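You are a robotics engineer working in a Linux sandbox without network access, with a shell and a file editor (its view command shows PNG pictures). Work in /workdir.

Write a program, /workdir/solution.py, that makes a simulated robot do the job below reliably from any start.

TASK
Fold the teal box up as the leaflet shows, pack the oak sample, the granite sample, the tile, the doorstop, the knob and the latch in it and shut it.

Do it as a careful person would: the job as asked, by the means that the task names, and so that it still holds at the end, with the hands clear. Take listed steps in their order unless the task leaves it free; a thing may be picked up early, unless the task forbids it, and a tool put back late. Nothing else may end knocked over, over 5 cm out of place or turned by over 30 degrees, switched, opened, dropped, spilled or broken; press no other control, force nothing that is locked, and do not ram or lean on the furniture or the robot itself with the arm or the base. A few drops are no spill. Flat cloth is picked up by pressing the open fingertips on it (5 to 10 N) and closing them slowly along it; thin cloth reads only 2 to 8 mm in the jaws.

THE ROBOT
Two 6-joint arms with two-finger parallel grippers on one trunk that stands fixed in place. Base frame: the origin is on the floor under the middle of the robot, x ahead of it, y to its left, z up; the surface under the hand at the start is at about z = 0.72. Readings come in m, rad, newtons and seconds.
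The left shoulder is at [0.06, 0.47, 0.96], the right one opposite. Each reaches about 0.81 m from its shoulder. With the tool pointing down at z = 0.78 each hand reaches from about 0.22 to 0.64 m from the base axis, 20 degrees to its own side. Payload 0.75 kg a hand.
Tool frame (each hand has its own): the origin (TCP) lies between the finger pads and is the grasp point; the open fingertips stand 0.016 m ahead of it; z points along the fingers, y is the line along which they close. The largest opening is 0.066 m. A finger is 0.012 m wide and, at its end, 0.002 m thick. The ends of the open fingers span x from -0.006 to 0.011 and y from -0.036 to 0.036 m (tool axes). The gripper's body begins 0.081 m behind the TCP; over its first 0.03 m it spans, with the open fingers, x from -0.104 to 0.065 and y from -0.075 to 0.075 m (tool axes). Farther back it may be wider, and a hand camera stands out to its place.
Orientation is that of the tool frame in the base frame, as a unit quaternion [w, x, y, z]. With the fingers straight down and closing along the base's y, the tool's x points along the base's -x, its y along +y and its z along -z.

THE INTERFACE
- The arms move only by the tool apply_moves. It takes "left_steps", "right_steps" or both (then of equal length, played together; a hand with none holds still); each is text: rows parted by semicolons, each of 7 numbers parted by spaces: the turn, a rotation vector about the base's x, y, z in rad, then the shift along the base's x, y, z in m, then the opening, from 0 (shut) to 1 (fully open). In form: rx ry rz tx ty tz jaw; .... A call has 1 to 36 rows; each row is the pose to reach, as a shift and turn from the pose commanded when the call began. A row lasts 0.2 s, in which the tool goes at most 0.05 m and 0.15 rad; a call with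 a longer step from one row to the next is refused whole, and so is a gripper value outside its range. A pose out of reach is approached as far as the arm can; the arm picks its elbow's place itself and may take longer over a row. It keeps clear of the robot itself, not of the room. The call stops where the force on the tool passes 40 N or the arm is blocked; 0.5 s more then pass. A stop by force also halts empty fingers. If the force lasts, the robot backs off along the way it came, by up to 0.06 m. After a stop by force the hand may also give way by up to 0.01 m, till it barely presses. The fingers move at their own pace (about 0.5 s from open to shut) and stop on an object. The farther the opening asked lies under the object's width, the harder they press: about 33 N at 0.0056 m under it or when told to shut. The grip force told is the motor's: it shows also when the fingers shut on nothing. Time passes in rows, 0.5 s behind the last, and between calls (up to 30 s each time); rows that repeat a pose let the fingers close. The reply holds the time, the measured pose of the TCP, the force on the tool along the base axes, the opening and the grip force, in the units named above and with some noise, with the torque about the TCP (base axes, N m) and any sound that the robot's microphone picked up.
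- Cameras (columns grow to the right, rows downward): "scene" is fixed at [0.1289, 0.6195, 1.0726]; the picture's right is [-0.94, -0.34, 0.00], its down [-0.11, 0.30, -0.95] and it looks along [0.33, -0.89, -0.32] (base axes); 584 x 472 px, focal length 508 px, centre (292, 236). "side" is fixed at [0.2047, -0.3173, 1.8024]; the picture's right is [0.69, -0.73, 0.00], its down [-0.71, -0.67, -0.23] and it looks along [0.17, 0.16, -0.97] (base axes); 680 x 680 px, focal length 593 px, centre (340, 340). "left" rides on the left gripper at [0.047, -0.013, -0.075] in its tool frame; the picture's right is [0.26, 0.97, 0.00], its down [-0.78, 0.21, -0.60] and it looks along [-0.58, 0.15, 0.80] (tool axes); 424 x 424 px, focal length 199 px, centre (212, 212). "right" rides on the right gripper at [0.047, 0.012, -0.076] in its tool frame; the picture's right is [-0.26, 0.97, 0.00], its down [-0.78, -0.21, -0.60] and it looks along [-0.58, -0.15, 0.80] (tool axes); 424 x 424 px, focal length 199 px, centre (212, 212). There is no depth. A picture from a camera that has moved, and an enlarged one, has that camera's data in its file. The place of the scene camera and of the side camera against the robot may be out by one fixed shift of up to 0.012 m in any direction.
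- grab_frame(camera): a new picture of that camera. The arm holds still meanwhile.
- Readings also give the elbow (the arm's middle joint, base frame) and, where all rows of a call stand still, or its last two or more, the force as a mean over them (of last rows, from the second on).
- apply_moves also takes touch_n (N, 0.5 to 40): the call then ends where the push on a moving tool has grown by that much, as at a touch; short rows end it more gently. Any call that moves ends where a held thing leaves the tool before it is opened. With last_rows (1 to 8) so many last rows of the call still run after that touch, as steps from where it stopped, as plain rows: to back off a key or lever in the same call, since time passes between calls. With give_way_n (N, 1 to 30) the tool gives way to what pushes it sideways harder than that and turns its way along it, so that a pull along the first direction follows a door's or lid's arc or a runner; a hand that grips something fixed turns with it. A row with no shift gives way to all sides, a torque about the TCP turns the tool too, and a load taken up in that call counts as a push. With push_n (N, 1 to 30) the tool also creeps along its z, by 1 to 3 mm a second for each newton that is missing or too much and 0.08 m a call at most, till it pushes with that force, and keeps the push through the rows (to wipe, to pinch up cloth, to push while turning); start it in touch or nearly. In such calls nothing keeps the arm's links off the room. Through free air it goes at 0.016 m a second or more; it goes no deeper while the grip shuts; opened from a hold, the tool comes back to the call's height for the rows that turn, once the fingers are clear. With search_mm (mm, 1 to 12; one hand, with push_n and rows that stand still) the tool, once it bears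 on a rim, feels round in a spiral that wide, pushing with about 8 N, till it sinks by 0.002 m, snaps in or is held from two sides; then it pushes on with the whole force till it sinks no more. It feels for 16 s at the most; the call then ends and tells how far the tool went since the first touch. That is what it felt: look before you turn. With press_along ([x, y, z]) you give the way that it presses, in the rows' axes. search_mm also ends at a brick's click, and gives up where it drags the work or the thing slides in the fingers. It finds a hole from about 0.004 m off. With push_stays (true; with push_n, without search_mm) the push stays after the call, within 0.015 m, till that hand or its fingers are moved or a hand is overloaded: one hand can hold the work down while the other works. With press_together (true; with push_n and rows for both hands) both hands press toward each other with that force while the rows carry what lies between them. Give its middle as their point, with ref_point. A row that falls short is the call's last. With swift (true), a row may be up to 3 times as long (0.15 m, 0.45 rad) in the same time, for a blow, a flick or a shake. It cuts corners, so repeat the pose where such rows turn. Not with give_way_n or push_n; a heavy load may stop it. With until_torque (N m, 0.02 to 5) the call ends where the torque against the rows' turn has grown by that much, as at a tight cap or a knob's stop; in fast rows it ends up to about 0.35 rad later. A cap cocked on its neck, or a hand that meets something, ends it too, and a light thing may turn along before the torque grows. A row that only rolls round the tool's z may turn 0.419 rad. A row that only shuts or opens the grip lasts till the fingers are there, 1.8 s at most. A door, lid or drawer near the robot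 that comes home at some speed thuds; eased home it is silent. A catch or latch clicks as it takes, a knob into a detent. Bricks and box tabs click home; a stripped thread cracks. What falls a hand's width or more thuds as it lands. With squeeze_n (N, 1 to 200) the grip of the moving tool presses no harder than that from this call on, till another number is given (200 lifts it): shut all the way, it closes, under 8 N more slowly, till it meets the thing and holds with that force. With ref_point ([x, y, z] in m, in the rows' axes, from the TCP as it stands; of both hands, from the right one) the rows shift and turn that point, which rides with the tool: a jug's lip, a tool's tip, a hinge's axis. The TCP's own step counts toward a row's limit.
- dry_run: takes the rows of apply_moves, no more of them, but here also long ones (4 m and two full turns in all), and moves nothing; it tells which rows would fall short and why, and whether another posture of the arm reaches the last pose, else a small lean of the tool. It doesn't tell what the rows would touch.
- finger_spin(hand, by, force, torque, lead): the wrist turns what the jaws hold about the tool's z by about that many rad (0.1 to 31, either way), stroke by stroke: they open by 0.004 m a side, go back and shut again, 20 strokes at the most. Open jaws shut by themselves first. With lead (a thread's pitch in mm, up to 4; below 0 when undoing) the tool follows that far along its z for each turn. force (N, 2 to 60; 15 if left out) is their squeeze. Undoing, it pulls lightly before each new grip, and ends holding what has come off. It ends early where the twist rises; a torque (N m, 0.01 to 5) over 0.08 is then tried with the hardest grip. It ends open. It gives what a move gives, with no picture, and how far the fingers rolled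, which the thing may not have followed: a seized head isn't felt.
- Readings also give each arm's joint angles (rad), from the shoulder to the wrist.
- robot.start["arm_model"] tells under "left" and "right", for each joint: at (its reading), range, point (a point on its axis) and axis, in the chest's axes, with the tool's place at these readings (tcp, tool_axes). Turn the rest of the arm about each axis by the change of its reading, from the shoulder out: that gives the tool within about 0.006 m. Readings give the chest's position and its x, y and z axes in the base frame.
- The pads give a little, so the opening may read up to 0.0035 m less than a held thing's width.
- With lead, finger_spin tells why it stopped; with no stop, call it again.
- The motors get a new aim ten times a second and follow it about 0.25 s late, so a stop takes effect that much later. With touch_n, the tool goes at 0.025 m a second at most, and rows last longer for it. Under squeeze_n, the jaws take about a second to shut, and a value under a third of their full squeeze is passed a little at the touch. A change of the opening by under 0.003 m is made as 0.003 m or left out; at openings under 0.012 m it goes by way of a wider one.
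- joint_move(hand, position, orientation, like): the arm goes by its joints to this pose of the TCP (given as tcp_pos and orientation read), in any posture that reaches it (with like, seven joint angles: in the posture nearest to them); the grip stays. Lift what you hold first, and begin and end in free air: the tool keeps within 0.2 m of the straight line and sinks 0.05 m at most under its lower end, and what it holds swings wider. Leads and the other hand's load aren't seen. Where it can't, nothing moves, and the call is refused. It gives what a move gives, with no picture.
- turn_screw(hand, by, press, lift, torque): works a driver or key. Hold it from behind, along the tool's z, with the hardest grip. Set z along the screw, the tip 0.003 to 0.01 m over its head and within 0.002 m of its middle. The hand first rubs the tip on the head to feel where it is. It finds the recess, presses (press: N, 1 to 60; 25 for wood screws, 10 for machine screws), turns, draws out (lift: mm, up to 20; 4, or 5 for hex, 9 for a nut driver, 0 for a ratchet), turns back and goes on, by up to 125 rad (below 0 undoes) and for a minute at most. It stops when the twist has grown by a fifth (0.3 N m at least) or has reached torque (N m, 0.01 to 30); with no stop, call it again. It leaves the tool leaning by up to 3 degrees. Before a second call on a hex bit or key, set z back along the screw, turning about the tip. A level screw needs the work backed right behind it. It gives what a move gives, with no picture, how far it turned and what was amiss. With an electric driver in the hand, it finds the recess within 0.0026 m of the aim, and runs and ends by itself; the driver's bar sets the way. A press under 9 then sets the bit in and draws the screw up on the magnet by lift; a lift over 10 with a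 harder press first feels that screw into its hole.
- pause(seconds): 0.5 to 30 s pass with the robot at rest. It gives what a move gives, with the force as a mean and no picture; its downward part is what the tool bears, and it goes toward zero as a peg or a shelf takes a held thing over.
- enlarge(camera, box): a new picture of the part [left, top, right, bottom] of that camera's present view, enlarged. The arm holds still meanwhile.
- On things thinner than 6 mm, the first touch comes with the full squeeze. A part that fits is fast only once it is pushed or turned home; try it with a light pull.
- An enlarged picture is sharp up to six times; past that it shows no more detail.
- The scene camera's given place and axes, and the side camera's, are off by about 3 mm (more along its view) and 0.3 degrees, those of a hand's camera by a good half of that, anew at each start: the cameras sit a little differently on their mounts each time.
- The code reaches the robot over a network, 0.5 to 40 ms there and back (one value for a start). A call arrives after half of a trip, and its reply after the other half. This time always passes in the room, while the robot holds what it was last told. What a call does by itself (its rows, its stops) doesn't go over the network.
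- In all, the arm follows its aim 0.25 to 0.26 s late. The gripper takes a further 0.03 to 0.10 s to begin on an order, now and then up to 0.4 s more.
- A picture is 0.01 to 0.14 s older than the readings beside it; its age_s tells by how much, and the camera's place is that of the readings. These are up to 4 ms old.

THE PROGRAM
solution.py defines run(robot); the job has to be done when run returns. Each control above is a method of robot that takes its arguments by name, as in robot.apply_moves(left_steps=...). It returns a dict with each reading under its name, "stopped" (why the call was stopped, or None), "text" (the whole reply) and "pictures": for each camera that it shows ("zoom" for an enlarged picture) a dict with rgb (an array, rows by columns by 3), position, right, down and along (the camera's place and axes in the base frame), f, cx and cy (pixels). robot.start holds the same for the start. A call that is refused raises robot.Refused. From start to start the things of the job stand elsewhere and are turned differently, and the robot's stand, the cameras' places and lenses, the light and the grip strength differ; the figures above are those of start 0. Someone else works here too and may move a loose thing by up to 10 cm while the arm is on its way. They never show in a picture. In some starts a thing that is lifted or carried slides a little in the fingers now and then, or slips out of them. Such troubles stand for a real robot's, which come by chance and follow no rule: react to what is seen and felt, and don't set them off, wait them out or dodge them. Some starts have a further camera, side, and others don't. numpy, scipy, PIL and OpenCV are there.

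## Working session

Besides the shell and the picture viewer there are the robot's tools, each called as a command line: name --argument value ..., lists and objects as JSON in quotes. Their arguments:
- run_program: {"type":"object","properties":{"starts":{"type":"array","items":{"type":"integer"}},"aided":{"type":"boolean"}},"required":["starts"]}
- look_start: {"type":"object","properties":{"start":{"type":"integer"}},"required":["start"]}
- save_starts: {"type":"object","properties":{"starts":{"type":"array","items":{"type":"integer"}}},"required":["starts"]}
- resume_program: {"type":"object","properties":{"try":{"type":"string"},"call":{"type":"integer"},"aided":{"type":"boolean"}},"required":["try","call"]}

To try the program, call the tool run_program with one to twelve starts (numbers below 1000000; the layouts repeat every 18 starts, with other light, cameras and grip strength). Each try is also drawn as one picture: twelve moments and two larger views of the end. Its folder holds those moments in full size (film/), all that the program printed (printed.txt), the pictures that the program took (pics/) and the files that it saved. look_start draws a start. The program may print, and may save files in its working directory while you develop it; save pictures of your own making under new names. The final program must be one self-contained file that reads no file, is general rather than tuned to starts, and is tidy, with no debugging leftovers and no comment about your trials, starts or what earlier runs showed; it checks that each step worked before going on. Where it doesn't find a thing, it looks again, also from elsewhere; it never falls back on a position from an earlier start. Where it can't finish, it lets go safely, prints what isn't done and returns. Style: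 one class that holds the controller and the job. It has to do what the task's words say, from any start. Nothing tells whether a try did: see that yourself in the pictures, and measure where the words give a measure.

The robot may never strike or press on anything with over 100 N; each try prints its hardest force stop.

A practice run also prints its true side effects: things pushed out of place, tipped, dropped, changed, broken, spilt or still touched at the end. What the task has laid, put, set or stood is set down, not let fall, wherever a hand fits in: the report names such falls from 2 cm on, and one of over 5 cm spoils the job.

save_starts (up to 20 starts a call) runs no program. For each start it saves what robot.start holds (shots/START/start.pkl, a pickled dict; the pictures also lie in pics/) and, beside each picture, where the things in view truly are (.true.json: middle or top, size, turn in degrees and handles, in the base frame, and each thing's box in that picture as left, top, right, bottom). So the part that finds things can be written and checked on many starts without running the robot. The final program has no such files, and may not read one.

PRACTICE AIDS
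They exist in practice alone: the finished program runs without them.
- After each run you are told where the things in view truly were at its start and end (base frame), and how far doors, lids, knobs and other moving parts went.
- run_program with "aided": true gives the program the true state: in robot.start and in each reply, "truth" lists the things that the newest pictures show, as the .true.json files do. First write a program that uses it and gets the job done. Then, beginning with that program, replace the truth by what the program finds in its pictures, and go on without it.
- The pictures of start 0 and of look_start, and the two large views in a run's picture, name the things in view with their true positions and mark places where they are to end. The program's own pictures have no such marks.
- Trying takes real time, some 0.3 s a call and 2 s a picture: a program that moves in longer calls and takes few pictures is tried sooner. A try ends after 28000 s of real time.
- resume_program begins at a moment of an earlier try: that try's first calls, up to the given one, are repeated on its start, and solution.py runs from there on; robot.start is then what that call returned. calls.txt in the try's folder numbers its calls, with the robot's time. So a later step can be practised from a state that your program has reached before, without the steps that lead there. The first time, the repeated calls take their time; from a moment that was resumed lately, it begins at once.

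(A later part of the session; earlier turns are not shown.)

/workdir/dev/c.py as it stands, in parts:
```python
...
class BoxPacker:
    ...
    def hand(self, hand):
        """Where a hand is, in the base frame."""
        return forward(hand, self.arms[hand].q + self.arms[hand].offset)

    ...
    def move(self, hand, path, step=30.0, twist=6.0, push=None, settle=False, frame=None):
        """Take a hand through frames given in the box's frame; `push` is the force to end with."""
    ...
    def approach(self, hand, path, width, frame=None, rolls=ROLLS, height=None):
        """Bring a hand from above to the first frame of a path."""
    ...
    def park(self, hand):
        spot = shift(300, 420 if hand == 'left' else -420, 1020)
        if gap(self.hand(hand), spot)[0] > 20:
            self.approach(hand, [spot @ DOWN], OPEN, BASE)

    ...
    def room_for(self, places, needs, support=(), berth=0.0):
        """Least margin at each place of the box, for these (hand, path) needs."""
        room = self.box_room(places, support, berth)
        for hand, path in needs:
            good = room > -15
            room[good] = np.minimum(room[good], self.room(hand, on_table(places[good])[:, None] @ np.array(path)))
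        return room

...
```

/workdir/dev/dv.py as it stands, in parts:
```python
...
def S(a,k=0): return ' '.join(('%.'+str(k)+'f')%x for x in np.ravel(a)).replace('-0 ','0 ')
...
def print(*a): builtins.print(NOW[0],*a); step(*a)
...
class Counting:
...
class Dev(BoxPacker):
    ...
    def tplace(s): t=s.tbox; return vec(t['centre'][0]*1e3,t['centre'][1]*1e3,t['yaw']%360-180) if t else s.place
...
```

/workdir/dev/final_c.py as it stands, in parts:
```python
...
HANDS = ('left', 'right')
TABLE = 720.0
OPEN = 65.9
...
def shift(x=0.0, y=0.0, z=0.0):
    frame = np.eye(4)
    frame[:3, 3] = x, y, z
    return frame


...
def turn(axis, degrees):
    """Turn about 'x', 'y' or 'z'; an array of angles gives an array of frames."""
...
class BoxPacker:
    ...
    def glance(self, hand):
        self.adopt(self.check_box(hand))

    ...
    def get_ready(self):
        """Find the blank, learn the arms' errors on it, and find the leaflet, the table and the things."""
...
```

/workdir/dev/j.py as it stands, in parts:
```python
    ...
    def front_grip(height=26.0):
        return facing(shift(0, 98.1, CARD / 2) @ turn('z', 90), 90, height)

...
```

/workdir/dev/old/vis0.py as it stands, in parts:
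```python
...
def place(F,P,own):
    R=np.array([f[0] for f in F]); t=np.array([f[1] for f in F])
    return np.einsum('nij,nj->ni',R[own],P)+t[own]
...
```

run_program --starts '[135,136,137,138,139,140,141,142]' --aided true

```text
start 135: the program ran to its end; ended at 1447 s after 738 calls; force stops 0; side effects: none; picture: runs/096_start135/film.png
truly, at the start (base frame, m): teal box middle [0.384, -0.353, 0.721], turned -151.0 degrees; oak sample middle [0.293, 0.035, 0.729], turned 102.0 degrees; teal box inside top [0.385, -0.355, 0.723], turned -151.0 degrees; granite sample middle [0.595, -0.075, 0.729], turned 37.0 degrees; tile middle [0.54, 0.15, 0.729], turned -178.0 degrees; doorstop middle [0.435, -0.013, 0.731], turned 130.0 degrees; knob middle [0.291, 0.142, 0.731], turned 3.0 degrees; latch middle [0.59, 0.037, 0.73], turned 172.0 degrees; teal box front wall middle [0.323, -0.243, 0.721], turned to -0.0 degrees (shut 90.0, open 0.0); teal box wall top middle [0.309, -0.219, 0.721], turned to -0.0 degrees (shut 90.0, open 0.0); teal box left front ear middle [0.428, -0.183, 0.721], turned to -0.0 degrees (shut 90.0, open 0.0); teal box inner wall middle [0.296, -0.195, 0.721], turned to 0.0 degrees (shut 90.0, open 0.0); teal box left side middle [0.49, -0.295, 0.721], turned to 0.0 degrees (shut 90.0, open 0.0); teal box right front ear middle [0.216, -0.301, 0.721], turned to -0.0 degrees (shut 90.0, open 0.0); teal box right side middle [0.278, -0.412, 0.721], turned to 0.0 degrees (shut 90.0, open 0.0); teal box back wall middle [0.446, -0.464, 0.721], turned to -0.0 degrees (shut 90.0, open 0.0)
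truly, at the end (base frame, m): teal box middle [0.345, -0.098, 0.721], turned -172.0 degrees; oak sample middle [0.387, -0.051, 0.732], turned 98.0 degrees; teal box inside top [0.346, -0.099, 0.723], turned -172.0 degrees; granite sample middle [0.305, -0.17, 0.732], turned 98.0 degrees; tile middle [0.289, -0.064, 0.732], turned 98.0 degrees; doorstop middle [0.404, -0.147, 0.734], turned 76.0 degrees; knob middle [0.397, -0.103, 0.734], turned 129.0 degrees; latch middle [0.348, -0.096, 0.733], turned 97.0 degrees; teal box right back ear middle [0.29, -0.204, 0.746], turned to 90.7 degrees (shut 90.0, open 0.0); teal box back wall middle [0.36, -0.199, 0.746], turned to 87.5 degrees (shut 90.0, open 0.0); teal box left back ear middle [0.427, -0.185, 0.746], turned to 90.6 degrees (shut 90.0, open 0.0); teal box lid middle [0.346, -0.105, 0.771], turned to 92.4 degrees (shut 90.0, open 0.0); teal box right lid wing middle [0.255, -0.114, 0.751], turned to 90.4 degrees (shut 90.0, open 0.0); teal box right side middle [0.25, -0.111, 0.746], turned to 89.5 degrees (shut 90.0, open 0.0)
truly, parts that move: teal box front wall turns from 90 (shut) to 0 (open) degrees: -0 at the start, -0.3 to 90.5 on the way, 89.5 at the end; teal box wall top turns from 90 (shut) to 0 (open) degrees: -0 at the start, -0.1 to 100.8 on the way, 81.6 at the end; teal box left front ear turns from 90 (shut) to 0 (open) degrees: -0 at the start, -8.9 to 158.4 on the way, 89.6 at the end; teal box inner wall turns from 90 (shut) to 0 (open) degrees: 0 at the start, 0 to 108.5 on the way, 97.4 at the end; teal box left side turns from 90 (shut) to 0 (open) degrees: 0 at the start, 0 to 139.5 on the way, 88.7 at the end; teal box right front ear turns from 90 (shut) to 0 (open) degrees: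 -0 at the start, -8.6 to 157.9 on the way, 89.6 at the end; teal box right side turns from 90 (shut) to 0 (open) degrees: 0 at the start, -0.4 to 139.5 on the way, 89.5 at the end; teal box back wall turns from 90 (shut) to 0 (open) degrees: -0 at the start, -0.7 to 87.5 on the way, 87.5 at the end
288 curl rim did not work: the box is not where it was
474 pack did not work: the right hand met something on its way
693 The box is folded, packed and shut.
693 END calls 738 t 1447 cpu 94 {'oak ': '48 41 12', 'gran': '-50 -66 12', 'tile': '-51 41 12', 'door': '52 -57 14', 'knob': '51 -12 14', 'latc': '3 2 13'} front 90 back 88 lid 92 tuck 87 w+ 89 w- 90

start 136: the program ran to its end; ended at 1543 s after 823 calls; force stops 0; side effects: none; picture: runs/096_start136/film.png
truly, at the start (base frame, m): teal box middle [0.432, -0.243, 0.721], turned 157.0 degrees; oak sample middle [0.431, 0.028, 0.729], turned -38.0 degrees; teal box inside top [0.431, -0.244, 0.723], turned 157.0 degrees; granite sample middle [0.464, 0.131, 0.729], turned 172.0 degrees; tile middle [0.595, 0.255, 0.729], turned 10.0 degrees; doorstop middle [0.317, 0.102, 0.731], turned -146.0 degrees; knob middle [0.385, 0.285, 0.731], turned -137.0 degrees; latch middle [0.639, 0.092, 0.73], turned 44.0 degrees; teal box right front ear middle [0.371, -0.078, 0.721], turned to -0.0 degrees (shut 90.0, open 0.0); teal box front wall middle [0.481, -0.127, 0.721], turned to -0.0 degrees (shut 90.0, open 0.0); teal box right side middle [0.32, -0.195, 0.721], turned to 0.0 degrees (shut 90.0, open 0.0); teal box wall top middle [0.492, -0.101, 0.721], turned to -0.0 degrees (shut 90.0, open 0.0); teal box inner wall middle [0.503, -0.076, 0.721], turned to 0.0 degrees (shut 90.0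, open 0.0); teal box left front ear middle [0.593, -0.173, 0.721], turned to -0.0 degrees (shut 90.0, open 0.0); teal box right back ear middle [0.271, -0.31, 0.721], turned to 0.0 degrees (shut 90.0, open 0.0); teal box left side middle [0.543, -0.29, 0.721], turned to 0.0 degrees (shut 90.0, open 0.0)
truly, at the end (base frame, m): teal box middle [0.373, -0.106, 0.721], turned -164.0 degrees; oak sample middle [0.313, -0.078, 0.732], turned 106.0 degrees; teal box inside top [0.373, -0.108, 0.723], turned -164.0 degrees; granite sample middle [0.341, -0.162, 0.732], turned 106.0 degrees; tile middle [0.412, -0.052, 0.732], turned 105.0 degrees; doorstop middle [0.441, -0.146, 0.734], turned 108.0 degrees; knob middle [0.428, -0.107, 0.738], turned -71.0 degrees; latch middle [0.378, -0.105, 0.733], turned -73.0 degrees; teal box right back ear middle [0.333, -0.22, 0.746], turned to 89.5 degrees (shut 90.0, open 0.0); teal box back wall middle [0.401, -0.205, 0.746], turned to 88.3 degrees (shut 90.0, open 0.0); teal box right lid wing middle [0.286, -0.135, 0.748], turned to 90.8 degrees (shut 90.0, open 0.0); teal box left back ear middle [0.466, -0.182, 0.746], turned to 89.6 degrees (shut 90.0, open 0.0); teal box right side middle [0.28, -0.133, 0.746], turned to 89.5 degrees (shut 90.0, open 0.0); teal box lid middle [0.375, -0.112, 0.767], turned to 93.6 degrees (shut 90.0, open 0.0)
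truly, parts that move: teal box right front ear turns from 90 (shut) to 0 (open) degrees: -0 at the start, -6.3 to 158 on the way, 89.6 at the end; teal box front wall turns from 90 (shut) to 0 (open) degrees: -0 at the start, -3.1 to 90.8 on the way, 89.5 at the end; teal box right side turns from 90 (shut) to 0 (open) degrees: 0 at the start, -0.1 to 138.7 on the way, 89.5 at the end; teal box wall top turns from 90 (shut) to 0 (open) degrees: -0 at the start, -0.2 to 105.7 on the way, 82.2 at the end; teal box inner wall turns from 90 (shut) to 0 (open) degrees: 0 at the start, -0.1 to 108.8 on the way, 96.9 at the end; teal box left front ear turns from 90 (shut) to 0 (open) degrees: -0 at the start, -8.2 to 158.2 on the way, 89.6 at the end; teal box right back ear turns from 90 (shut) to 0 (open) degrees: 0 at the start, -6.9 to 158 on the way, 89.5 at the end; teal box left side turns from 90 (shut) to 0 (open) degrees: 0 at the start, -0.1 to 139.9 on the way, 88.7 at the end
44 tip ear did not work: the ear slid out from between the fingers
520 pack did not work: stopped in row 7 (left hand): the held thing left the tool; the commanded pose is now the measured one
777 The box is folded, packed and shut.
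777 END calls 823 t 1543 cpu 116 {'oak ': '-50 43 12', 'gran': '-46 -45 12', 'tile': '52 41 12', 'door': '54 -57 14', 'knob': '53 -16 18', 'latc': '5 0 13'} front 90 back 88 lid 94 tuck 86 w+ 88 w- 91

start 137: the program ran to its end; ended at 1447 s after 735 calls; force stops 0; side effects: none; picture: runs/096_start137/film.png
truly, at the start (base frame, m): teal box middle [0.365, -0.251, 0.721], turned 151.0 degrees; oak sample middle [0.39, 0.074, 0.729], turned 87.0 degrees; teal box inside top [0.364, -0.252, 0.723], turned 151.0 degrees; granite sample middle [0.578, -0.038, 0.729], turned -91.0 degrees; tile middle [0.417, 0.19, 0.729], turned -106.0 degrees; doorstop middle [0.28, 0.011, 0.731], turned 17.0 degrees; knob middle [0.53, 0.16, 0.731], turned 85.0 degrees; latch middle [0.268, 0.098, 0.73], turned 92.0 degrees; teal box front wall middle [0.426, -0.14, 0.721], turned to -0.0 degrees (shut 90.0, open 0.0); teal box right side middle [0.259, -0.193, 0.721], turned to 0.0 degrees (shut 90.0, open 0.0); teal box wall top middle [0.439, -0.116, 0.721], turned to -0.0 degrees (shut 90.0, open 0.0); teal box right front ear middle [0.32, -0.081, 0.721], turned to -0.0 degrees (shut 90.0, open 0.0); teal box inner wall middle [0.452, -0.091, 0.721], turned to 0.0 degrees (shut 90.0, open 0.0); teal box left side middle [0.472, -0.309, 0.721], turned to 0.0 degrees (shut 90.0, open 0.0); teal box left front ear middle [0.532, -0.197, 0.721], turned to -0.0 degrees (shut 90.0, open 0.0); teal box back wall middle [0.305, -0.362, 0.721], turned to -0.0 degrees (shut 90.0, open 0.0)
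truly, at the end (base frame, m): teal box middle [0.344, -0.098, 0.721], turned -171.0 degrees; oak sample middle [0.387, -0.049, 0.732], turned -83.0 degrees; teal box inside top [0.345, -0.1, 0.723], turned -171.0 degrees; granite sample middle [0.306, -0.159, 0.732], turned -76.0 degrees; tile middle [0.289, -0.067, 0.732], turned -80.0 degrees; doorstop middle [0.405, -0.148, 0.734], turned 146.0 degrees; knob middle [0.398, -0.11, 0.734], turned 3.0 degrees; latch middle [0.343, -0.097, 0.733], turned -81.0 degrees; teal box right back ear middle [0.29, -0.205, 0.746], turned to 91.1 degrees (shut 90.0, open 0.0); teal box back wall middle [0.36, -0.2, 0.746], turned to 87.5 degrees (shut 90.0, open 0.0); teal box left back ear middle [0.427, -0.185, 0.746], turned to 91.1 degrees (shut 90.0, open 0.0); teal box lid middle [0.345, -0.105, 0.772], turned to 91.4 degrees (shut 90.0, open 0.0); teal box right lid wing middle [0.254, -0.115, 0.753], turned to 89.2 degrees (shut 90.0, open 0.0); teal box right side middle [0.249, -0.113, 0.746], turned to 89.5 degrees (shut 90.0, open 0.0)
truly, parts that move: teal box front wall turns from 90 (shut) to 0 (open) degrees: -0 at the start, -1.2 to 90.9 on the way, 89.5 at the end; teal box right side turns from 90 (shut) to 0 (open) degrees: 0 at the start, -0.1 to 138.6 on the way, 89.5 at the end; teal box wall top turns from 90 (shut) to 0 (open) degrees: -0 at the start, -0.1 to 102.4 on the way, 81.1 at the end; teal box right front ear turns from 90 (shut) to 0 (open) degrees: -0 at the start, -6.6 to 156 on the way, 89.6 at the end; teal box inner wall turns from 90 (shut) to 0 (open) degrees: 0 at the start, 0 to 108.8 on the way, 97.9 at the end; teal box left side turns from 90 (shut) to 0 (open) degrees: 0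 at the start, -0.2 to 139.6 on the way, 88.6 at the end; teal box left front ear turns from 90 (shut) to 0 (open) degrees: -0 at the start, -7.6 to 157.1 on the way, 89.6 at the end; teal box back wall turns from 90 (shut) to 0 (open) degrees: -0 at the start, -1.1 to 87.5 on the way, 87.5 at the end
689 The box is folded, packed and shut.
689 END calls 735 t 1447 cpu 116 {'oak ': '50 42 12', 'gran': '-47 -54 12', 'tile': '-49 39 12', 'door': '52 -59 14', 'knob': '51 -20 14', 'latc': '-1 1 13'} front 90 back 88 lid 91 tuck 88 w+ 89 w- 89

start 138: the program ran to its end; ended at 1446 s after 745 calls; force stops 0; side effects: none; picture: runs/096_start138/film.png
truly, at the start (base frame, m): teal box middle [0.439, -0.276, 0.721], turned 171.0 degrees; oak sample middle [0.517, -0.016, 0.729], turned 8.0 degrees; teal box inside top [0.439, -0.278, 0.723], turned 171.0 degrees; granite sample middle [0.381, 0.088, 0.729], turned 100.0 degrees; tile middle [0.59, 0.135, 0.729], turned 67.0 degrees; doorstop middle [0.272, 0.023, 0.731], turned -35.0 degrees; knob middle [0.4, 0.257, 0.731], turned 57.0 degrees; latch middle [0.299, 0.173, 0.73], turned 3.0 degrees; teal box right front ear middle [0.34, -0.131, 0.721], turned to -0.0 degrees (shut 90.0, open 0.0); teal box right side middle [0.32, -0.257, 0.721], turned to 0.0 degrees (shut 90.0, open 0.0); teal box front wall middle [0.46, -0.152, 0.721], turned to -0.0 degrees (shut 90.0, open 0.0); teal box wall top middle [0.464, -0.124, 0.721], turned to -0.0 degrees (shut 90.0, open 0.0); teal box inner wall middle [0.469, -0.097, 0.721], turned to 0.0 degrees (shut 90.0, open 0.0); teal box right back ear middle [0.3, -0.381, 0.721], turned to 0.0 degrees (shut 90.0, open 0.0); teal box left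 front ear middle [0.579, -0.17, 0.721], turned to -0.0 degrees (shut 90.0, open 0.0); teal box back wall middle [0.419, -0.401, 0.721], turned to -0.0 degrees (shut 90.0, open 0.0)
truly, at the end (base frame, m): teal box middle [0.357, -0.132, 0.721], turned -172.0 degrees; oak sample middle [0.319, -0.194, 0.732], turned 98.0 degrees; teal box inside top [0.358, -0.134, 0.723], turned -172.0 degrees; granite sample middle [0.3, -0.098, 0.732], turned -82.0 degrees; tile middle [0.399, -0.08, 0.732], turned 98.0 degrees; doorstop middle [0.415, -0.183, 0.734], turned 92.0 degrees; knob middle [0.41, -0.136, 0.734], turned -174.0 degrees; latch middle [0.357, -0.137, 0.733], turned 97.0 degrees; teal box right back ear middle [0.302, -0.239, 0.746], turned to 89.7 degrees (shut 90.0, open 0.0); teal box back wall middle [0.371, -0.234, 0.746], turned to 87.4 degrees (shut 90.0, open 0.0); teal box left back ear middle [0.439, -0.221, 0.746], turned to 89.7 degrees (shut 90.0, open 0.0); teal box lid middle [0.358, -0.14, 0.771], turned to 92.2 degrees (shut 90.0, open 0.0); teal box right lid wing middle [0.267, -0.148, 0.752], turned to 89.7 degrees (shut 90.0, open 0.0); teal box right side middle [0.261, -0.145, 0.746], turned to 89.5 degrees (shut 90.0, open 0.0); teal box left lid wing middle [0.449, -0.124, 0.752], turned to 90.2 degrees (shut 90.0, open 0.0); teal box left side middle [0.453, -0.12, 0.746], turned to 89.5 degrees (shut 90.0, open 0.0)
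truly, parts that move: teal box right front ear turns from 90 (shut) to 0 (open) degrees: -0 at the start, -4.9 to 156.6 on the way, 89.6 at the end; teal box right side turns from 90 (shut) to 0 (open) degrees: 0 at the start, -0.2 to 137.8 on the way, 89.5 at the end; teal box front wall turns from 90 (shut) to 0 (open) degrees: -0 at the start, -1.8 to 90.5 on the way, 89.5 at the end; teal box wall top turns from 90 (shut) to 0 (open) degrees: -0 at the start, -0.2 to 111.6 on the way, 83.3 at the end; teal box inner wall turns from 90 (shut) to 0 (open) degrees: 0 at the start, 0 to 108.8 on the way, 95.8 at the end; teal box right back ear turns from 90 (shut) to 0 (open) degrees: 0 at the start, -5 to 157.3 on the way, 89.7 at the end; teal box left front ear turns from 90 (shut) to 0 (open) degrees: -0 at the start, -5.5 to 157.9 on the way, 89.6 at the end; teal box back wall turns from 90 (shut) to 0 (open) degrees: -0 at the start, -0.5 to 87.4 on the way, 87.4 at the end
318 roll in did not work: the left hand holds 0.0 mm
700 The box is folded, packed and shut.
700 END calls 745 t 1446 cpu 94 {'oak ': '-46 -56 12', 'gran': '-52 42 12', 'tile': '49 46 12', 'door': '50 -59 14', 'knob': '52 -11 14', 'latc': '-1 -5 13'} front 90 back 87 lid 92 tuck 87 w+ 90 w- 90

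start 139: the program ran to its end; ended at 1402 s after 750 calls; force stops 0; side effects: none; picture: runs/096_start139/film.png
truly, at the start (base frame, m): teal box middle [0.326, -0.14, 0.721], turned 173.0 degrees; oak sample middle [0.314, 0.245, 0.729], turned -37.0 degrees; teal box inside top [0.326, -0.141, 0.723], turned 173.0 degrees; granite sample middle [0.413, 0.164, 0.729], turned 97.0 degrees; tile middle [0.571, 0.258, 0.729], turned 13.0 degrees; doorstop middle [0.332, 0.104, 0.731], turned -41.0 degrees; knob middle [0.638, 0.171, 0.731], turned -11.0 degrees; latch middle [0.508, 0.18, 0.73], turned -174.0 degrees; teal box front wall middle [0.341, -0.014, 0.721], turned to -0.0 degrees (shut 90.0, open 0.0); teal box wall top middle [0.344, 0.014, 0.721], turned to -0.0 degrees (shut 90.0, open 0.0); teal box inner wall middle [0.347, 0.041, 0.721], turned to 0.0 degrees (shut 90.0, open 0.0); teal box left front ear middle [0.461, -0.027, 0.721], turned to -0.0 degrees (shut 90.0, open 0.0); teal box left side middle [0.446, -0.154, 0.721], turned to 0.0 degrees (shut 90.0, open 0.0); teal box right front ear middle [0.221, 0.001, 0.721], turned to -0.0 degrees (shut 90.0, open 0.0); teal box right side middle [0.206, -0.125, 0.721], turned to 0.0 degrees (shut 90.0, open 0.0); teal box back wall middle [0.311, -0.265, 0.721], turned to -0.0 degrees (shut 90.0, open 0.0)
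truly, at the end (base frame, m): teal box middle [0.344, -0.097, 0.721], turned -171.0 degrees; oak sample middle [0.304, -0.16, 0.732], turned 99.0 degrees; teal box inside top [0.344, -0.098, 0.723], turned -171.0 degrees; granite sample middle [0.389, -0.047, 0.732], turned -80.0 degrees; tile middle [0.29, -0.064, 0.732], turned 98.0 degrees; doorstop middle [0.405, -0.147, 0.734], turned -170.0 degrees; knob middle [0.396, -0.093, 0.734], turned -79.0 degrees; latch middle [0.345, -0.109, 0.733], turned 99.0 degrees; teal box right back ear middle [0.291, -0.204, 0.746], turned to 90.6 degrees (shut 90.0, open 0.0); teal box back wall middle [0.36, -0.198, 0.746], turned to 87.5 degrees (shut 90.0, open 0.0); teal box left back ear middle [0.428, -0.183, 0.746], turned to 90.5 degrees (shut 90.0, open 0.0); teal box lid middle [0.345, -0.104, 0.771], turned to 92.2 degrees (shut 90.0, open 0.0); teal box right lid wing middle [0.254, -0.114, 0.752], turned to 89.8 degrees (shut 90.0, open 0.0); teal box right side middle [0.249, -0.112, 0.746], turned to 89.5 degrees (shut 90.0, open 0.0)
truly, parts that move: teal box front wall turns from 90 (shut) to 0 (open) degrees: -0 at the start, -3.8 to 90.5 on the way, 89.5 at the end; teal box wall top turns from 90 (shut) to 0 (open) degrees: -0 at the start, -0.1 to 103.2 on the way, 80.4 at the end; teal box inner wall turns from 90 (shut) to 0 (open) degrees: 0 at the start, 0 to 108.9 on the way, 98.7 at the end; teal box left front ear turns from 90 (shut) to 0 (open) degrees: -0 at the start, -6.8 to 157.6 on the way, 89.6 at the end; teal box left side turns from 90 (shut) to 0 (open) degrees: 0 at the start, -0.3 to 139 on the way, 88.6 at the end; teal box right front ear turns from 90 (shut) to 0 (open) degrees: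 -0 at the start, -6.3 to 157.5 on the way, 89.6 at the end; teal box right side turns from 90 (shut) to 0 (open) degrees: 0 at the start, -0.8 to 138.7 on the way, 89.5 at the end; teal box back wall turns from 90 (shut) to 0 (open) degrees: -0 at the start, -1.2 to 87.5 on the way, 87.5 at the end
592 pack did not work: the left hand holds 0.0 mm
705 The box is folded, packed and shut.
705 END calls 750 t 1402 cpu 96 {'oak ': '-49 -56 12', 'gran': '52 42 12', 'tile': '-48 41 12', 'door': '52 -59 14', 'knob': '52 -4 14', 'latc': '-1 -12 13'} front 90 back 88 lid 92 tuck 88 w+ 89 w- 90

start 140: the program ran to its end; ended at 1441 s after 734 calls; force stops 0; side effects: none; picture: runs/096_start140/film.png
truly, at the start (base frame, m): teal box middle [0.434, -0.181, 0.721], turned 165.0 degrees; oak sample middle [0.413, 0.267, 0.729], turned -163.0 degrees; teal box inside top [0.433, -0.183, 0.723], turned 165.0 degrees; granite sample middle [0.392, 0.109, 0.729], turned -40.0 degrees; tile middle [0.658, 0.203, 0.729], turned -133.0 degrees; doorstop middle [0.255, 0.069, 0.731], turned -8.0 degrees; knob middle [0.419, 0.196, 0.731], turned -73.0 degrees; latch middle [0.272, 0.233, 0.73], turned 16.0 degrees; teal box right front ear middle [0.349, -0.027, 0.721], turned to -0.0 degrees (shut 90.0, open 0.0); teal box right side middle [0.316, -0.15, 0.721], turned to 0.0 degrees (shut 90.0, open 0.0); teal box front wall middle [0.466, -0.059, 0.721], turned to -0.0 degrees (shut 90.0, open 0.0); teal box wall top middle [0.473, -0.032, 0.721], turned to -0.0 degrees (shut 90.0, open 0.0); teal box inner wall middle [0.48, -0.005, 0.721], turned to 0.0 degrees (shut 90.0, open 0.0); teal box right back ear middle [0.285, -0.272, 0.721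], turned to 0.0 degrees (shut 90.0, open 0.0); teal box left front ear middle [0.583, -0.088, 0.721], turned to -0.0 degrees (shut 90.0, open 0.0); teal box back wall middle [0.402, -0.303, 0.721], turned to -0.0 degrees (shut 90.0, open 0.0)
truly, at the end (base frame, m): teal box middle [0.359, -0.104, 0.721], turned -163.0 degrees; oak sample middle [0.393, -0.048, 0.732], turned 106.0 degrees; teal box inside top [0.359, -0.106, 0.723], turned -163.0 degrees; granite sample middle [0.296, -0.073, 0.732], turned -73.0 degrees; tile middle [0.328, -0.166, 0.732], turned -73.0 degrees; doorstop middle [0.424, -0.147, 0.734], turned -81.0 degrees; knob middle [0.408, -0.104, 0.734], turned 64.0 degrees; latch middle [0.362, -0.114, 0.733], turned 108.0 degrees; teal box right back ear middle [0.322, -0.218, 0.746], turned to 91.0 degrees (shut 90.0, open 0.0); teal box back wall middle [0.389, -0.202, 0.746], turned to 87.5 degrees (shut 90.0, open 0.0); teal box right lid wing middle [0.272, -0.135, 0.752], turned to 89.6 degrees (shut 90.0, open 0.0); teal box left back ear middle [0.454, -0.177, 0.746], turned to 91.0 degrees (shut 90.0, open 0.0); teal box right side middle [0.267, -0.133, 0.746], turned to 89.5 degrees (shut 90.0, open 0.0); teal box lid middle [0.361, -0.111, 0.772], turned to 91.8 degrees (shut 90.0, open 0.0)
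truly, parts that move: teal box right front ear turns from 90 (shut) to 0 (open) degrees: -0 at the start, -5.4 to 157.2 on the way, 89.6 at the end; teal box right side turns from 90 (shut) to 0 (open) degrees: 0 at the start, 0 to 138.1 on the way, 89.5 at the end; teal box front wall turns from 90 (shut) to 0 (open) degrees: -0 at the start, -3.4 to 90.9 on the way, 89.5 at the end; teal box wall top turns from 90 (shut) to 0 (open) degrees: -0 at the start, -0.2 to 101 on the way, 82.4 at the end; teal box inner wall turns from 90 (shut) to 0 (open) degrees: 0 at the start, 0 to 108.8 on the way, 96.6 at the end; teal box right back ear turns from 90 (shut) to 0 (open) degrees: 0 at the start, -5.8 to 157.9 on the way, 91 at the end; teal box left front ear turns from 90 (shut) to 0 (open) degrees: -0 at the start, -7.8 to 157.6 on the way, 89.6 at the end; teal box back wall turns from 90 (shut) to 0 (open) degrees: -0 at the start, -0.9 to 87.5 on the way, 87.5 at the end
406 pack did not work: the left hand holds 0.0 mm
563 pack did not work: the tile is not where it was
689 The box is folded, packed and shut.
689 END calls 734 t 1441 cpu 95 {'oak ': '49 44 12', 'gran': '-51 48 12', 'tile': '-48 -50 12', 'door': '50 -60 14', 'knob': '47 -14 14', 'latc': '0 -10 13'} front 90 back 88 lid 92 tuck 88 w+ 90 w- 90

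start 141: the program ran to its end; ended at 1775 s after 935 calls; force stops 0; side effects: none; picture: runs/096_start141/film.png
truly, at the start (base frame, m): teal box middle [0.31, -0.242, 0.721], turned 179.0 degrees; oak sample middle [0.21, 0.167, 0.729], turned 132.0 degrees; teal box inside top [0.31, -0.243, 0.723], turned 179.0 degrees; granite sample middle [0.458, 0.077, 0.729], turned -84.0 degrees; tile middle [0.44, -0.022, 0.729], turned -170.0 degrees; doorstop middle [0.232, 0.008, 0.731], turned -86.0 degrees; knob middle [0.569, 0.004, 0.731], turned -165.0 degrees; latch middle [0.503, -0.203, 0.73], turned 68.0 degrees; teal box left side middle [0.431, -0.244, 0.721], turned to 0.0 degrees (shut 90.0, open 0.0); teal box front wall middle [0.313, -0.115, 0.721], turned to -0.0 degrees (shut 90.0, open 0.0); teal box left front ear middle [0.434, -0.117, 0.721], turned to -0.0 degrees (shut 90.0, open 0.0); teal box wall top middle [0.313, -0.088, 0.721], turned to -0.0 degrees (shut 90.0, open 0.0); teal box inner wall middle [0.314, -0.06, 0.721], turned to 0.0 degrees (shut 90.0, open 0.0); teal box back wall middle [0.307, -0.368, 0.721], turned to -0.0 degrees (shut 90.0, open 0.0); teal box right side middle [0.189, -0.239, 0.721], turned to 0.0 degrees (shut 90.0, open 0.0); teal box left back ear middle [0.428, -0.37, 0.721], turned to 0.0 degrees (shut 90.0, open 0.0)
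truly, at the end (base frame, m): teal box middle [0.345, -0.256, 0.721], turned -171.0 degrees; oak sample middle [0.306, -0.318, 0.732], turned -81.0 degrees; teal box inside top [0.345, -0.257, 0.723], turned -171.0 degrees; granite sample middle [0.29, -0.22, 0.732], turned 99.0 degrees; tile middle [0.387, -0.202, 0.732], turned -82.0 degrees; doorstop middle [0.407, -0.309, 0.734], turned 43.0 degrees; knob middle [0.399, -0.262, 0.734], turned 91.0 degrees; latch middle [0.349, -0.257, 0.733], turned 98.0 degrees; teal box right back ear middle [0.291, -0.363, 0.746], turned to 89.4 degrees (shut 90.0, open 0.0); teal box back wall middle [0.36, -0.357, 0.746], turned to 87.3 degrees (shut 90.0, open 0.0); teal box lid middle [0.346, -0.263, 0.772], turned to 91.8 degrees (shut 90.0, open 0.0); teal box left back ear middle [0.428, -0.343, 0.746], turned to 89.4 degrees (shut 90.0, open 0.0); teal box right lid wing middle [0.254, -0.273, 0.753], turned to 90.1 degrees (shut 90.0, open 0.0); teal box right side middle [0.249, -0.27, 0.746], turned to 89.4 degrees (shut 90.0, open 0.0); teal box left lid wing middle [0.436, -0.246, 0.753], turned to 89.8 degrees (shut 90.0, open 0.0); teal box left side middle [0.44, -0.241, 0.746], turned to 89.4 degrees (shut 90.0, open 0.0)
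truly, parts that move: teal box left side turns from 90 (shut) to 0 (open) degrees: 0 at the start, -0.1 to 139.1 on the way, 89.4 at the end; teal box front wall turns from 90 (shut) to 0 (open) degrees: -0 at the start, -3.6 to 90.9 on the way, 89.4 at the end; teal box left front ear turns from 90 (shut) to 0 (open) degrees: -0 at the start, -7.6 to 158.8 on the way, 89.6 at the end; teal box wall top turns from 90 (shut) to 0 (open) degrees: -0 at the start, -0.2 to 104.8 on the way, 85.9 at the end; teal box inner wall turns from 90 (shut) to 0 (open) degrees: 0 at the start, 0 to 107.8 on the way, 93.2 at the end; teal box back wall turns from 90 (shut) to 0 (open) degrees: -0 at the start, -11.5 to 87.3 on the way, 87.3 at the end; teal box right side turns from 90 (shut) to 0 (open) degrees: 0 at the start, -0.2 to 139.1 on the way, 89.4 at the end; teal box left back ear turns from 90 (shut) to 0 (open) degrees: 0 at the start, -6.9 to 158.1 on the way, 89.4 at the end
167 turn ears did not work: it found no way there; nothing moved
906 The box is folded, packed and shut.
906 END calls 934 t 1775 cpu 149 {'oak ': '-48 -55 12', 'gran': '-49 44 12', 'tile': '50 47 12', 'door': '53 -62 14', 'knob': '52 -14 14', 'latc': '4 -2 13'} front 89 back 87 lid 92 tuck 88 w+ 90 w- 90

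start 142: the program ran to its end; ended at 1378 s after 707 calls; force stops 1, the hardest at 40 N; side effects: none; picture: runs/096_start142/film.png
truly, at the start (base frame, m): teal box middle [0.396, -0.306, 0.721], turned -173.0 degrees; oak sample middle [0.448, 0.24, 0.729], turned -105.0 degrees; teal box inside top [0.396, -0.308, 0.723], turned -173.0 degrees; granite sample middle [0.538, 0.023, 0.729], turned 152.0 degrees; tile middle [0.602, 0.108, 0.729], turned 159.0 degrees; doorstop middle [0.268, 0.157, 0.731], turned -161.0 degrees; knob middle [0.438, 0.008, 0.731], turned 64.0 degrees; latch middle [0.454, 0.1, 0.73], turned -173.0 degrees; teal box front wall middle [0.382, -0.18, 0.721], turned to -0.0 degrees (shut 90.0, open 0.0); teal box wall top middle [0.379, -0.153, 0.721], turned to -0.0 degrees (shut 90.0, open 0.0); teal box inner wall middle [0.375, -0.126, 0.721], turned to 0.0 degrees (shut 90.0, open 0.0); teal box right front ear middle [0.261, -0.193, 0.721], turned to -0.0 degrees (shut 90.0, open 0.0); teal box right side middle [0.276, -0.32, 0.721], turned to 0.0 degrees (shut 90.0, open 0.0); teal box left front ear middle [0.502, -0.165, 0.721], turned to -0.0 degrees (shut 90.0, open 0.0); teal box left side middle [0.517, -0.292, 0.721], turned to 0.0 degrees (shut 90.0, open 0.0); teal box back wall middle [0.411, -0.431, 0.721], turned to -0.0 degrees (shut 90.0, open 0.0)
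truly, at the end (base frame, m): teal box middle [0.339, -0.219, 0.721], turned -172.0 degrees; oak sample middle [0.384, -0.17, 0.732], turned 97.0 degrees; teal box inside top [0.339, -0.22, 0.723], turned -172.0 degrees; granite sample middle [0.299, -0.273, 0.732], turned 97.0 degrees; tile middle [0.286, -0.184, 0.732], turned 97.0 degrees; doorstop middle [0.394, -0.264, 0.734], turned 49.0 degrees; knob middle [0.384, -0.227, 0.734], turned -71.0 degrees; latch middle [0.343, -0.227, 0.733], turned -83.0 degrees; teal box right back ear middle [0.284, -0.325, 0.746], turned to 90.9 degrees (shut 90.0, open 0.0); teal box back wall middle [0.353, -0.32, 0.746], turned to 87.5 degrees (shut 90.0, open 0.0); teal box lid middle [0.34, -0.226, 0.772], turned to 91.3 degrees (shut 90.0, open 0.0); teal box left back ear middle [0.421, -0.306, 0.746], turned to 90.9 degrees (shut 90.0, open 0.0); teal box right lid wing middle [0.248, -0.235, 0.753], turned to 89.1 degrees (shut 90.0, open 0.0); teal box right side middle [0.243, -0.232, 0.746], turned to 89.5 degrees (shut 90.0, open 0.0); teal box left lid wing middle [0.43, -0.209, 0.753], turned to 88.9 degrees (shut 90.0, open 0.0); teal box left side middle [0.434, -0.205, 0.746], turned to 89.5 degrees (shut 90.0, open 0.0)
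truly, parts that move: teal box front wall turns from 90 (shut) to 0 (open) degrees: -0 at the start, -2.3 to 90.9 on the way, 89.5 at the end; teal box wall top turns from 90 (shut) to 0 (open) degrees: -0 at the start, -0.1 to 104.1 on the way, 82.8 at the end; teal box inner wall turns from 90 (shut) to 0 (open) degrees: 0 at the start, 0 to 109 on the way, 96.3 at the end; teal box right front ear turns from 90 (shut) to 0 (open) degrees: -0 at the start, -5 to 158.1 on the way, 89.6 at the end; teal box right side turns from 90 (shut) to 0 (open) degrees: 0 at the start, -0.2 to 137.9 on the way, 89.5 at the end; teal box left front ear turns from 90 (shut) to 0 (open) degrees: -0 at the start, -9.3 to 154.2 on the way, 89.6 at the end; teal box left side turns from 90 (shut) to 0 (open) degrees: 0 at the start, -0.1 to 139.7 on the way, 89.5 at the end; teal box back wall turns from 90 (shut) to 0 (open) degrees: -0 at the start, -0.6 to 87.5 on the way, 87.5 at the end
468 pack did not work: stopped in row 1 (right hand): the force on the tool passed its limit at 40 N (the readings are from after the stop); the commanded pose is now the measured one
679 The box is folded, packed and shut.
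679 END calls 707 t 1378 cpu 88 {'oak ': '51 42 12', 'gran': '-47 -48 12', 'tile': '-48 42 12', 'door': '48 -52 14', 'knob': '43 -14 14', 'latc': '3 -8 13'} front 90 back 88 lid 91 tuck 88 w+ 89 w- 89
```

```bash
cd /workdir/dev; for s in 135 136 137 138 139 140 141 142; do echo "== $s"; awk '/^== [0-9]+ lock_front/{f=1} f&&/^==/{h=$2" "$3} f&&/rim [0-9]+/&&/^    /{print h": "$0}' ../runs/096_start$s/full.txt | cut -c1-150; done; sed -n '/def tipping/,/def start_front/p' j.py
```

```text
== 135
438 start_back:     444 r move w8.7 e[-2 -1 -2] F[2 2 8] box[2 -87 1 70] rim 83
== 136
440 start_back:     449 r move w8.6 e[-4 -2 -3] F[-1 0 6] box[4 -91 1 71] rim 82
== 137
454 lock_front:     462 l move w65.6 e[1 0 4] F[4 -4 -2] box[0 3 1 0] rim 82
467 start_back:     476 r move w8.6 e[-4 -2 -3] F[2 1 8] box[-4 -85 2 70] rim 84
467 start_back:     478 r move w8.3 e[0 -2 -0] F[-6 -8 0] box[-1 1 1 1] rim 81
== 138
454 start_back:     461 r jaws 0 w8.4 e[0 -2 -2] F[-4 -7 3] box[-9 -7 -1 0] rim 83
== 139
440 start_back:     448 r move w8.5 e[-4 -2 -3] F[3 0 6] box[1 -84 1 70] rim 84 inner 97
440 start_back:     450 r move w8.5 e[0 -2 0] F[-4 -6 1] box[2 -1 0 1] rim 80 inner 100
== 140
378 lock_front:     384 l move w65.6 e[0 0 3] F[1 1 12] box[-6 1 0 0] front 90 rim 83 inner 96
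== 141
636 lock_front:     645 l move w65.7 e[0 -1 3] F[1 -1 15] box[0 -1 0 0] rim 86 inner 93
== 142
395 lock_front:     402 l move w65.7 e[2 -2 2] F[-2 3 12] box[1 0 1 0] rim 82 inner 97
    def tipping(wall, grip, top):
        """A path that comes to a grip on the tray and tips the tray over a wall's hinge."""
        hinge = PANELS[wall].hinge
        return [grip @ shift(z=-55)] + [hinge @ turn('y', angle) @ inverse(hinge) @ grip for angle in sweep(0, top)]

    def tip_tray(self, path, newtons, seconds, opening):
        """The table bends the flat wall that the tray is tipped over, which then stands off it."""
        self.move('right', path[2:], push=newtons)
        self.wait(seconds)
        self.move('right', path[:0:-1], push=0)
        self.jaws('right', opening)
        self.move('right', path[0])

    def start_front(self):
```

```bash
cd /workdir/dev && for s in 135 136 138 139 140 142; do echo "== $s"; awk '/^== /{f=($3=="lock_front")} f' ../runs/096_start$s/full.txt | cut -c1-130; done
```

```text
== 135
== 425 lock_front 
   429 glance by[0.4 2.1 -0.2] err[-2.3 -2.2 -0.9] 
    431 l move w65.7 e[0 0 -0] F[5 -8 -2] box[2 2 1 0] s+ 89 s- 89
    432 l move w65.7 e[1 0 4] F[-3 2 12] box[2 2 1 0] 
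    433 l move w65.7 e[1 0 1] F[2 -2 -3] box[2 3 1 0] 
   438 survey at[381 -76 0] by[-2 2 0] err[-4.2 -0.8 -0.7] agree[0.99 0.99] w- -2/0
425 lock_front  (438 err[-4 -1 -1]  a[0.99 0.99]) | 
== 136
== 425 lock_front 
   429 glance by[-0.2 0.6 0.3] err[-5.7 3.5 0.1] 
    433 l move w65.8 e[-1 0 1] F[-2 6 2] box[6 -4 0 0] s- 89
    434 l move w65.6 e[-2 -2 1] F[1 -1 10] box[6 -4 0 0] front 90 inner 98
    435 l move w65.8 e[-3 0 1] F[0 1 -4] box[6 -3 0 0] 
   440 survey at[290 -135 1] by[-1 1 -0] err[-6.9 3.2 0.1] agree[0.99 0.99] 
425 lock_front  (440 err[-7 3 0]  a[0.99 0.99]) | 
== 138
== 439 lock_front 
   443 glance by[0.2 1.2 -0.2] err[7.5 7.1 1.0] be+ 93/90
    447 l move w66.0 e[0 -1 3] F[5 -9 -3] box[-8 -7 -1 0] s- 89 s+ 89
    448 l move w66.0 e[-1 -1 4] F[-2 5 11] box[-8 -7 -1 0] inner 97
    449 l move w66.0 e[-2 0 1] F[0 -1 -3] box[-8 -6 -1 0] 
   454 survey at[360 -82 1] by[0 -1 0] err[7.8 5.3 1.2] agree[1.00 1.00] be+ 93/90
439 lock_front  (454 err[8 5 1]  a[1.00 1.00]) | 
== 139
== 425 lock_front 
   429 glance by[-0.3 0.8 0.0] err[-1.8 -1.6 -0.2] be+ 94/90
    432 r move w65.9 e[-1 -1 0] F[-5 -7 1] box[2 2 0 0] s+ 89 s- 89
    433 r move w65.9 e[-1 0 2] F[0 -2 9] box[2 2 0 0] 
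    434 r move w65.9 e[-1 0 1] F[3 3 13] box[2 2 0 0] 
    435 r move w65.9 e[-1 0 -0] F[0 1 -4] box[1 1 0 0] 
   440 survey at[355 -102 -0] by[-1 -1 -0] err[-1.6 -1.6 -0.2] agree[0.99 0.99] be+ 95/90
425 lock_front  | 
== 140
== 378 lock_front 
   382 glance by[-0.8 1.3 0.2] err[6.3 -1.2 0.1] 
    383 l move w66.0 e[-1 0 0] F[1 -1 3] box[-6 1 0 0] s- 89 s+ 89
    384 l move w65.6 e[0 0 3] F[1 1 12] box[-6 1 0 0] front 90 rim 83 inner 96
    385 l move w66.0 e[0 0 1] F[0 -2 -3] box[-6 4 0 0] 
   390 survey at[329 -109 1] by[-3 7 0] err[3.3 2.7 0.3] agree[0.99 0.99] 
378 lock_front  (390 err[3 3 0]  a[0.99 0.99]) | 
== 142
== 395 lock_front 
   399 glance by[1.1 -0.6 0.1] err[-0.9 -1.1 -0.5] be+ 92/89
    401 l move w65.9 e[1 0 -0] F[-1 5 2] box[1 1 1 0] s- 89 s+ 89
    402 l move w65.7 e[2 -2 2] F[-2 3 12] box[1 0 1 0] rim 82 inner 97
    403 l move w65.9 e[0 0 -0] F[0 -1 -4] box[1 1 1 0] 
   408 survey at[323 -81 8] by[-1 2 -0] err[-2.1 0.6 -0.6] agree[1.00 1.00] be+ 92/89
395 lock_front  | 
```

```bash
cd /workdir/dev && for s in 135 139 138; do grep -A1 "^[0-9]* start_back" ../runs/096_start$s/steps.txt | cut -c1-60; done; cat > x_rim.py <<'E'

def run(robot):
    s=Dev(Counting(robot,0)); s.get_ready()
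    def path(dy): return [shift(y=dy) @ s.front_grip(height) @ turn('z', 90) for height in (75, 51)]
    rooms={h:s.room_for(s.place[None], [(h, path(0))])[0] for h in HANDS}; hand=max(rooms,key=rooms.get)
    s.park(HANDS[hand=='left']); s.approach(hand, path(0), OPEN); s.glance(hand)
    def show(t):
        print(t,hand,'F',S(s.arms[hand].force),'z %.1f'%(s.hand(hand)[2,3]-TABLE),s.tb['rim'],s.tb['front'],S(s.tplace()-s.place,1))
    show('before')
    for dy,n in ((0,12),(-4,12),(0,20),(-4,20),(-7,20),(-10,20)):
        press=path(dy); s.glance(hand)
        s.move(hand, shift(z=8) @ press[1], settle=True)
        s.press(hand, press[1], n); show('press %d %d'%(dy,n))
        s.move(hand, press[0], push=0)
    show('off')
E
```

```text
438 start_back  w8.5 (452 err[-6 -5 -1]  a[0.98 0.98]) | bac
452 pack  tile:l[-1 -7 -1] w41.3 | 
440 start_back  w8.5 | back 25
456 pack  tile:l[3 -4 1] w41.4 | 
454 start_back  w8.4 (470 err[7 5 1]  a[0.99 0.99]) | back 2
470 pack  gran:l[7 7 1] w41.4 | 
```

```bash
cd /workdir/dev && ./mk dev "" 096_start135 452 && cat x_rim.py >> ../solution.py
```

```text
(no output)
```

resume_program --try "096_start135" --call 452 --aided true

```text
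start 135: the program ran to its end; ended at 915 s after 40 calls; force stops 0; side effects: none; picture: runs/097_start135/film.png
truly, at the start (base frame, m): teal box middle [0.384, -0.353, 0.721], turned -151.0 degrees; oak sample middle [0.293, 0.035, 0.729], turned 102.0 degrees; teal box inside top [0.385, -0.355, 0.723], turned -151.0 degrees; granite sample middle [0.595, -0.075, 0.729], turned 37.0 degrees; tile middle [0.54, 0.15, 0.729], turned -178.0 degrees; doorstop middle [0.435, -0.013, 0.731], turned 130.0 degrees; knob middle [0.291, 0.142, 0.731], turned 3.0 degrees; latch middle [0.59, 0.037, 0.73], turned 172.0 degrees; teal box front wall middle [0.323, -0.243, 0.721], turned to -0.0 degrees (shut 90.0, open 0.0); teal box wall top middle [0.309, -0.219, 0.721], turned to -0.0 degrees (shut 90.0, open 0.0); teal box left front ear middle [0.428, -0.183, 0.721], turned to -0.0 degrees (shut 90.0, open 0.0); teal box inner wall middle [0.296, -0.195, 0.721], turned to 0.0 degrees (shut 90.0, open 0.0); teal box left side middle [0.49, -0.295, 0.721], turned to 0.0 degrees (shut 90.0, open 0.0); teal box right front ear middle [0.216, -0.301, 0.721], turned to -0.0 degrees (shut 90.0, open 0.0); teal box right side middle [0.278, -0.412, 0.721], turned to 0.0 degrees (shut 90.0, open 0.0); teal box back wall middle [0.446, -0.464, 0.721], turned to -0.0 degrees (shut 90.0, open 0.0)
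truly, at the end (base frame, m): teal box middle [0.379, -0.063, 0.721], turned -178.0 degrees; oak sample middle [0.356, 0.163, 0.729], turned 1.0 degrees; teal box inside top [0.379, -0.065, 0.723], turned -178.0 degrees; granite sample middle [0.595, -0.075, 0.729], turned 37.0 degrees; tile middle [0.54, 0.15, 0.729], turned -178.0 degrees; doorstop middle [0.441, 0.125, 0.731], turned -11.0 degrees; knob middle [0.291, 0.142, 0.731], turned 3.0 degrees; latch middle [0.59, 0.037, 0.73], turned 172.0 degrees; teal box wall top middle [0.375, 0.035, 0.771], turned to 89.7 degrees (shut 90.0, open 0.0); teal box inner wall middle [0.375, 0.031, 0.746], turned to 89.5 degrees (shut 90.0, open 0.0); teal box front wall middle [0.375, 0.039, 0.746], turned to 89.4 degrees (shut 90.0, open 0.0); teal box left front ear middle [0.443, 0.038, 0.746], turned to 89.6 degrees (shut 90.0, open 0.0); teal box right front ear middle [0.308, 0.032, 0.746], turned to 89.6 degrees (shut 90.0, open 0.0); teal box left side middle [0.476, -0.059, 0.746], turned to 89.2 degrees (shut 90.0, open 0.0); teal box right side middle [0.282, -0.067, 0.746], turned to 89.2 degrees (shut 90.0, open 0.0); teal box left back ear middle [0.452, -0.159, 0.746], turned to 89.8 degrees (shut 90.0, open 0.0)
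truly, parts that move: teal box front wall turns from 90 (shut) to 0 (open) degrees: -0 at the start, -0.3 to 90.5 on the way, 89.4 at the end; teal box wall top turns from 90 (shut) to 0 (open) degrees: -0 at the start, -0.1 to 100.8 on the way, 89.7 at the end; teal box left front ear turns from 90 (shut) to 0 (open) degrees: -0 at the start, -8.9 to 158.4 on the way, 89.6 at the end; teal box inner wall turns from 90 (shut) to 0 (open) degrees: 0 at the start, 0 to 108.5 on the way, 89.5 at the end; teal box left side turns from 90 (shut) to 0 (open) degrees: 0 at the start, 0 to 139.5 on the way, 89.2 at the end; teal box right front ear turns from 90 (shut) to 0 (open) degrees: -0 at the start, -8.6 to 157.9 on the way, 89.6 at the end; teal box right side turns from 90 (shut) to 0 (open) degrees: 0 at the start, -0.4 to 139.5 on the way, 89.2 at the end; teal box back wall turns from 90 (shut) to 0 (open) degrees: -0 at the start, -0.7 to 24.8 on the way, 24.8 at the end
0 before left F 0 -1 2 z 76.5 81.6 89.5 3.6 3.3 0.7
0 press 0 12 left F 2 -2 12 z 56.0 82.3 90.5 4.5 2.3 0.6
0 press -4 12 left F -1 0 12 z 56.0 82.9 90.1 4.0 1.6 0.6
0 press 0 20 left F -4 6 17 z 55.9 88.7 90.5 3.3 1.6 0.4
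0 press -4 20 left F 1 -2 18 z 55.4 89.0 90.5 2.0 1.8 1.0
0 press -7 20 left F -4 6 19 z 55.4 89.5 90.5 0.6 2.3 0.5
0 press -10 20 left F -5 7 18 z 54.5 89.7 90.5 0.6 1.4 1.1
0 off left F 1 0 -4 z 75.8 89.7 89.4 -0.4 3.4 1.1
```

```bash
cd /workdir/dev && ./mk dev "" 096_start139 456 && cat x_rim.py >> ../solution.py
```

```text
(no output)
```

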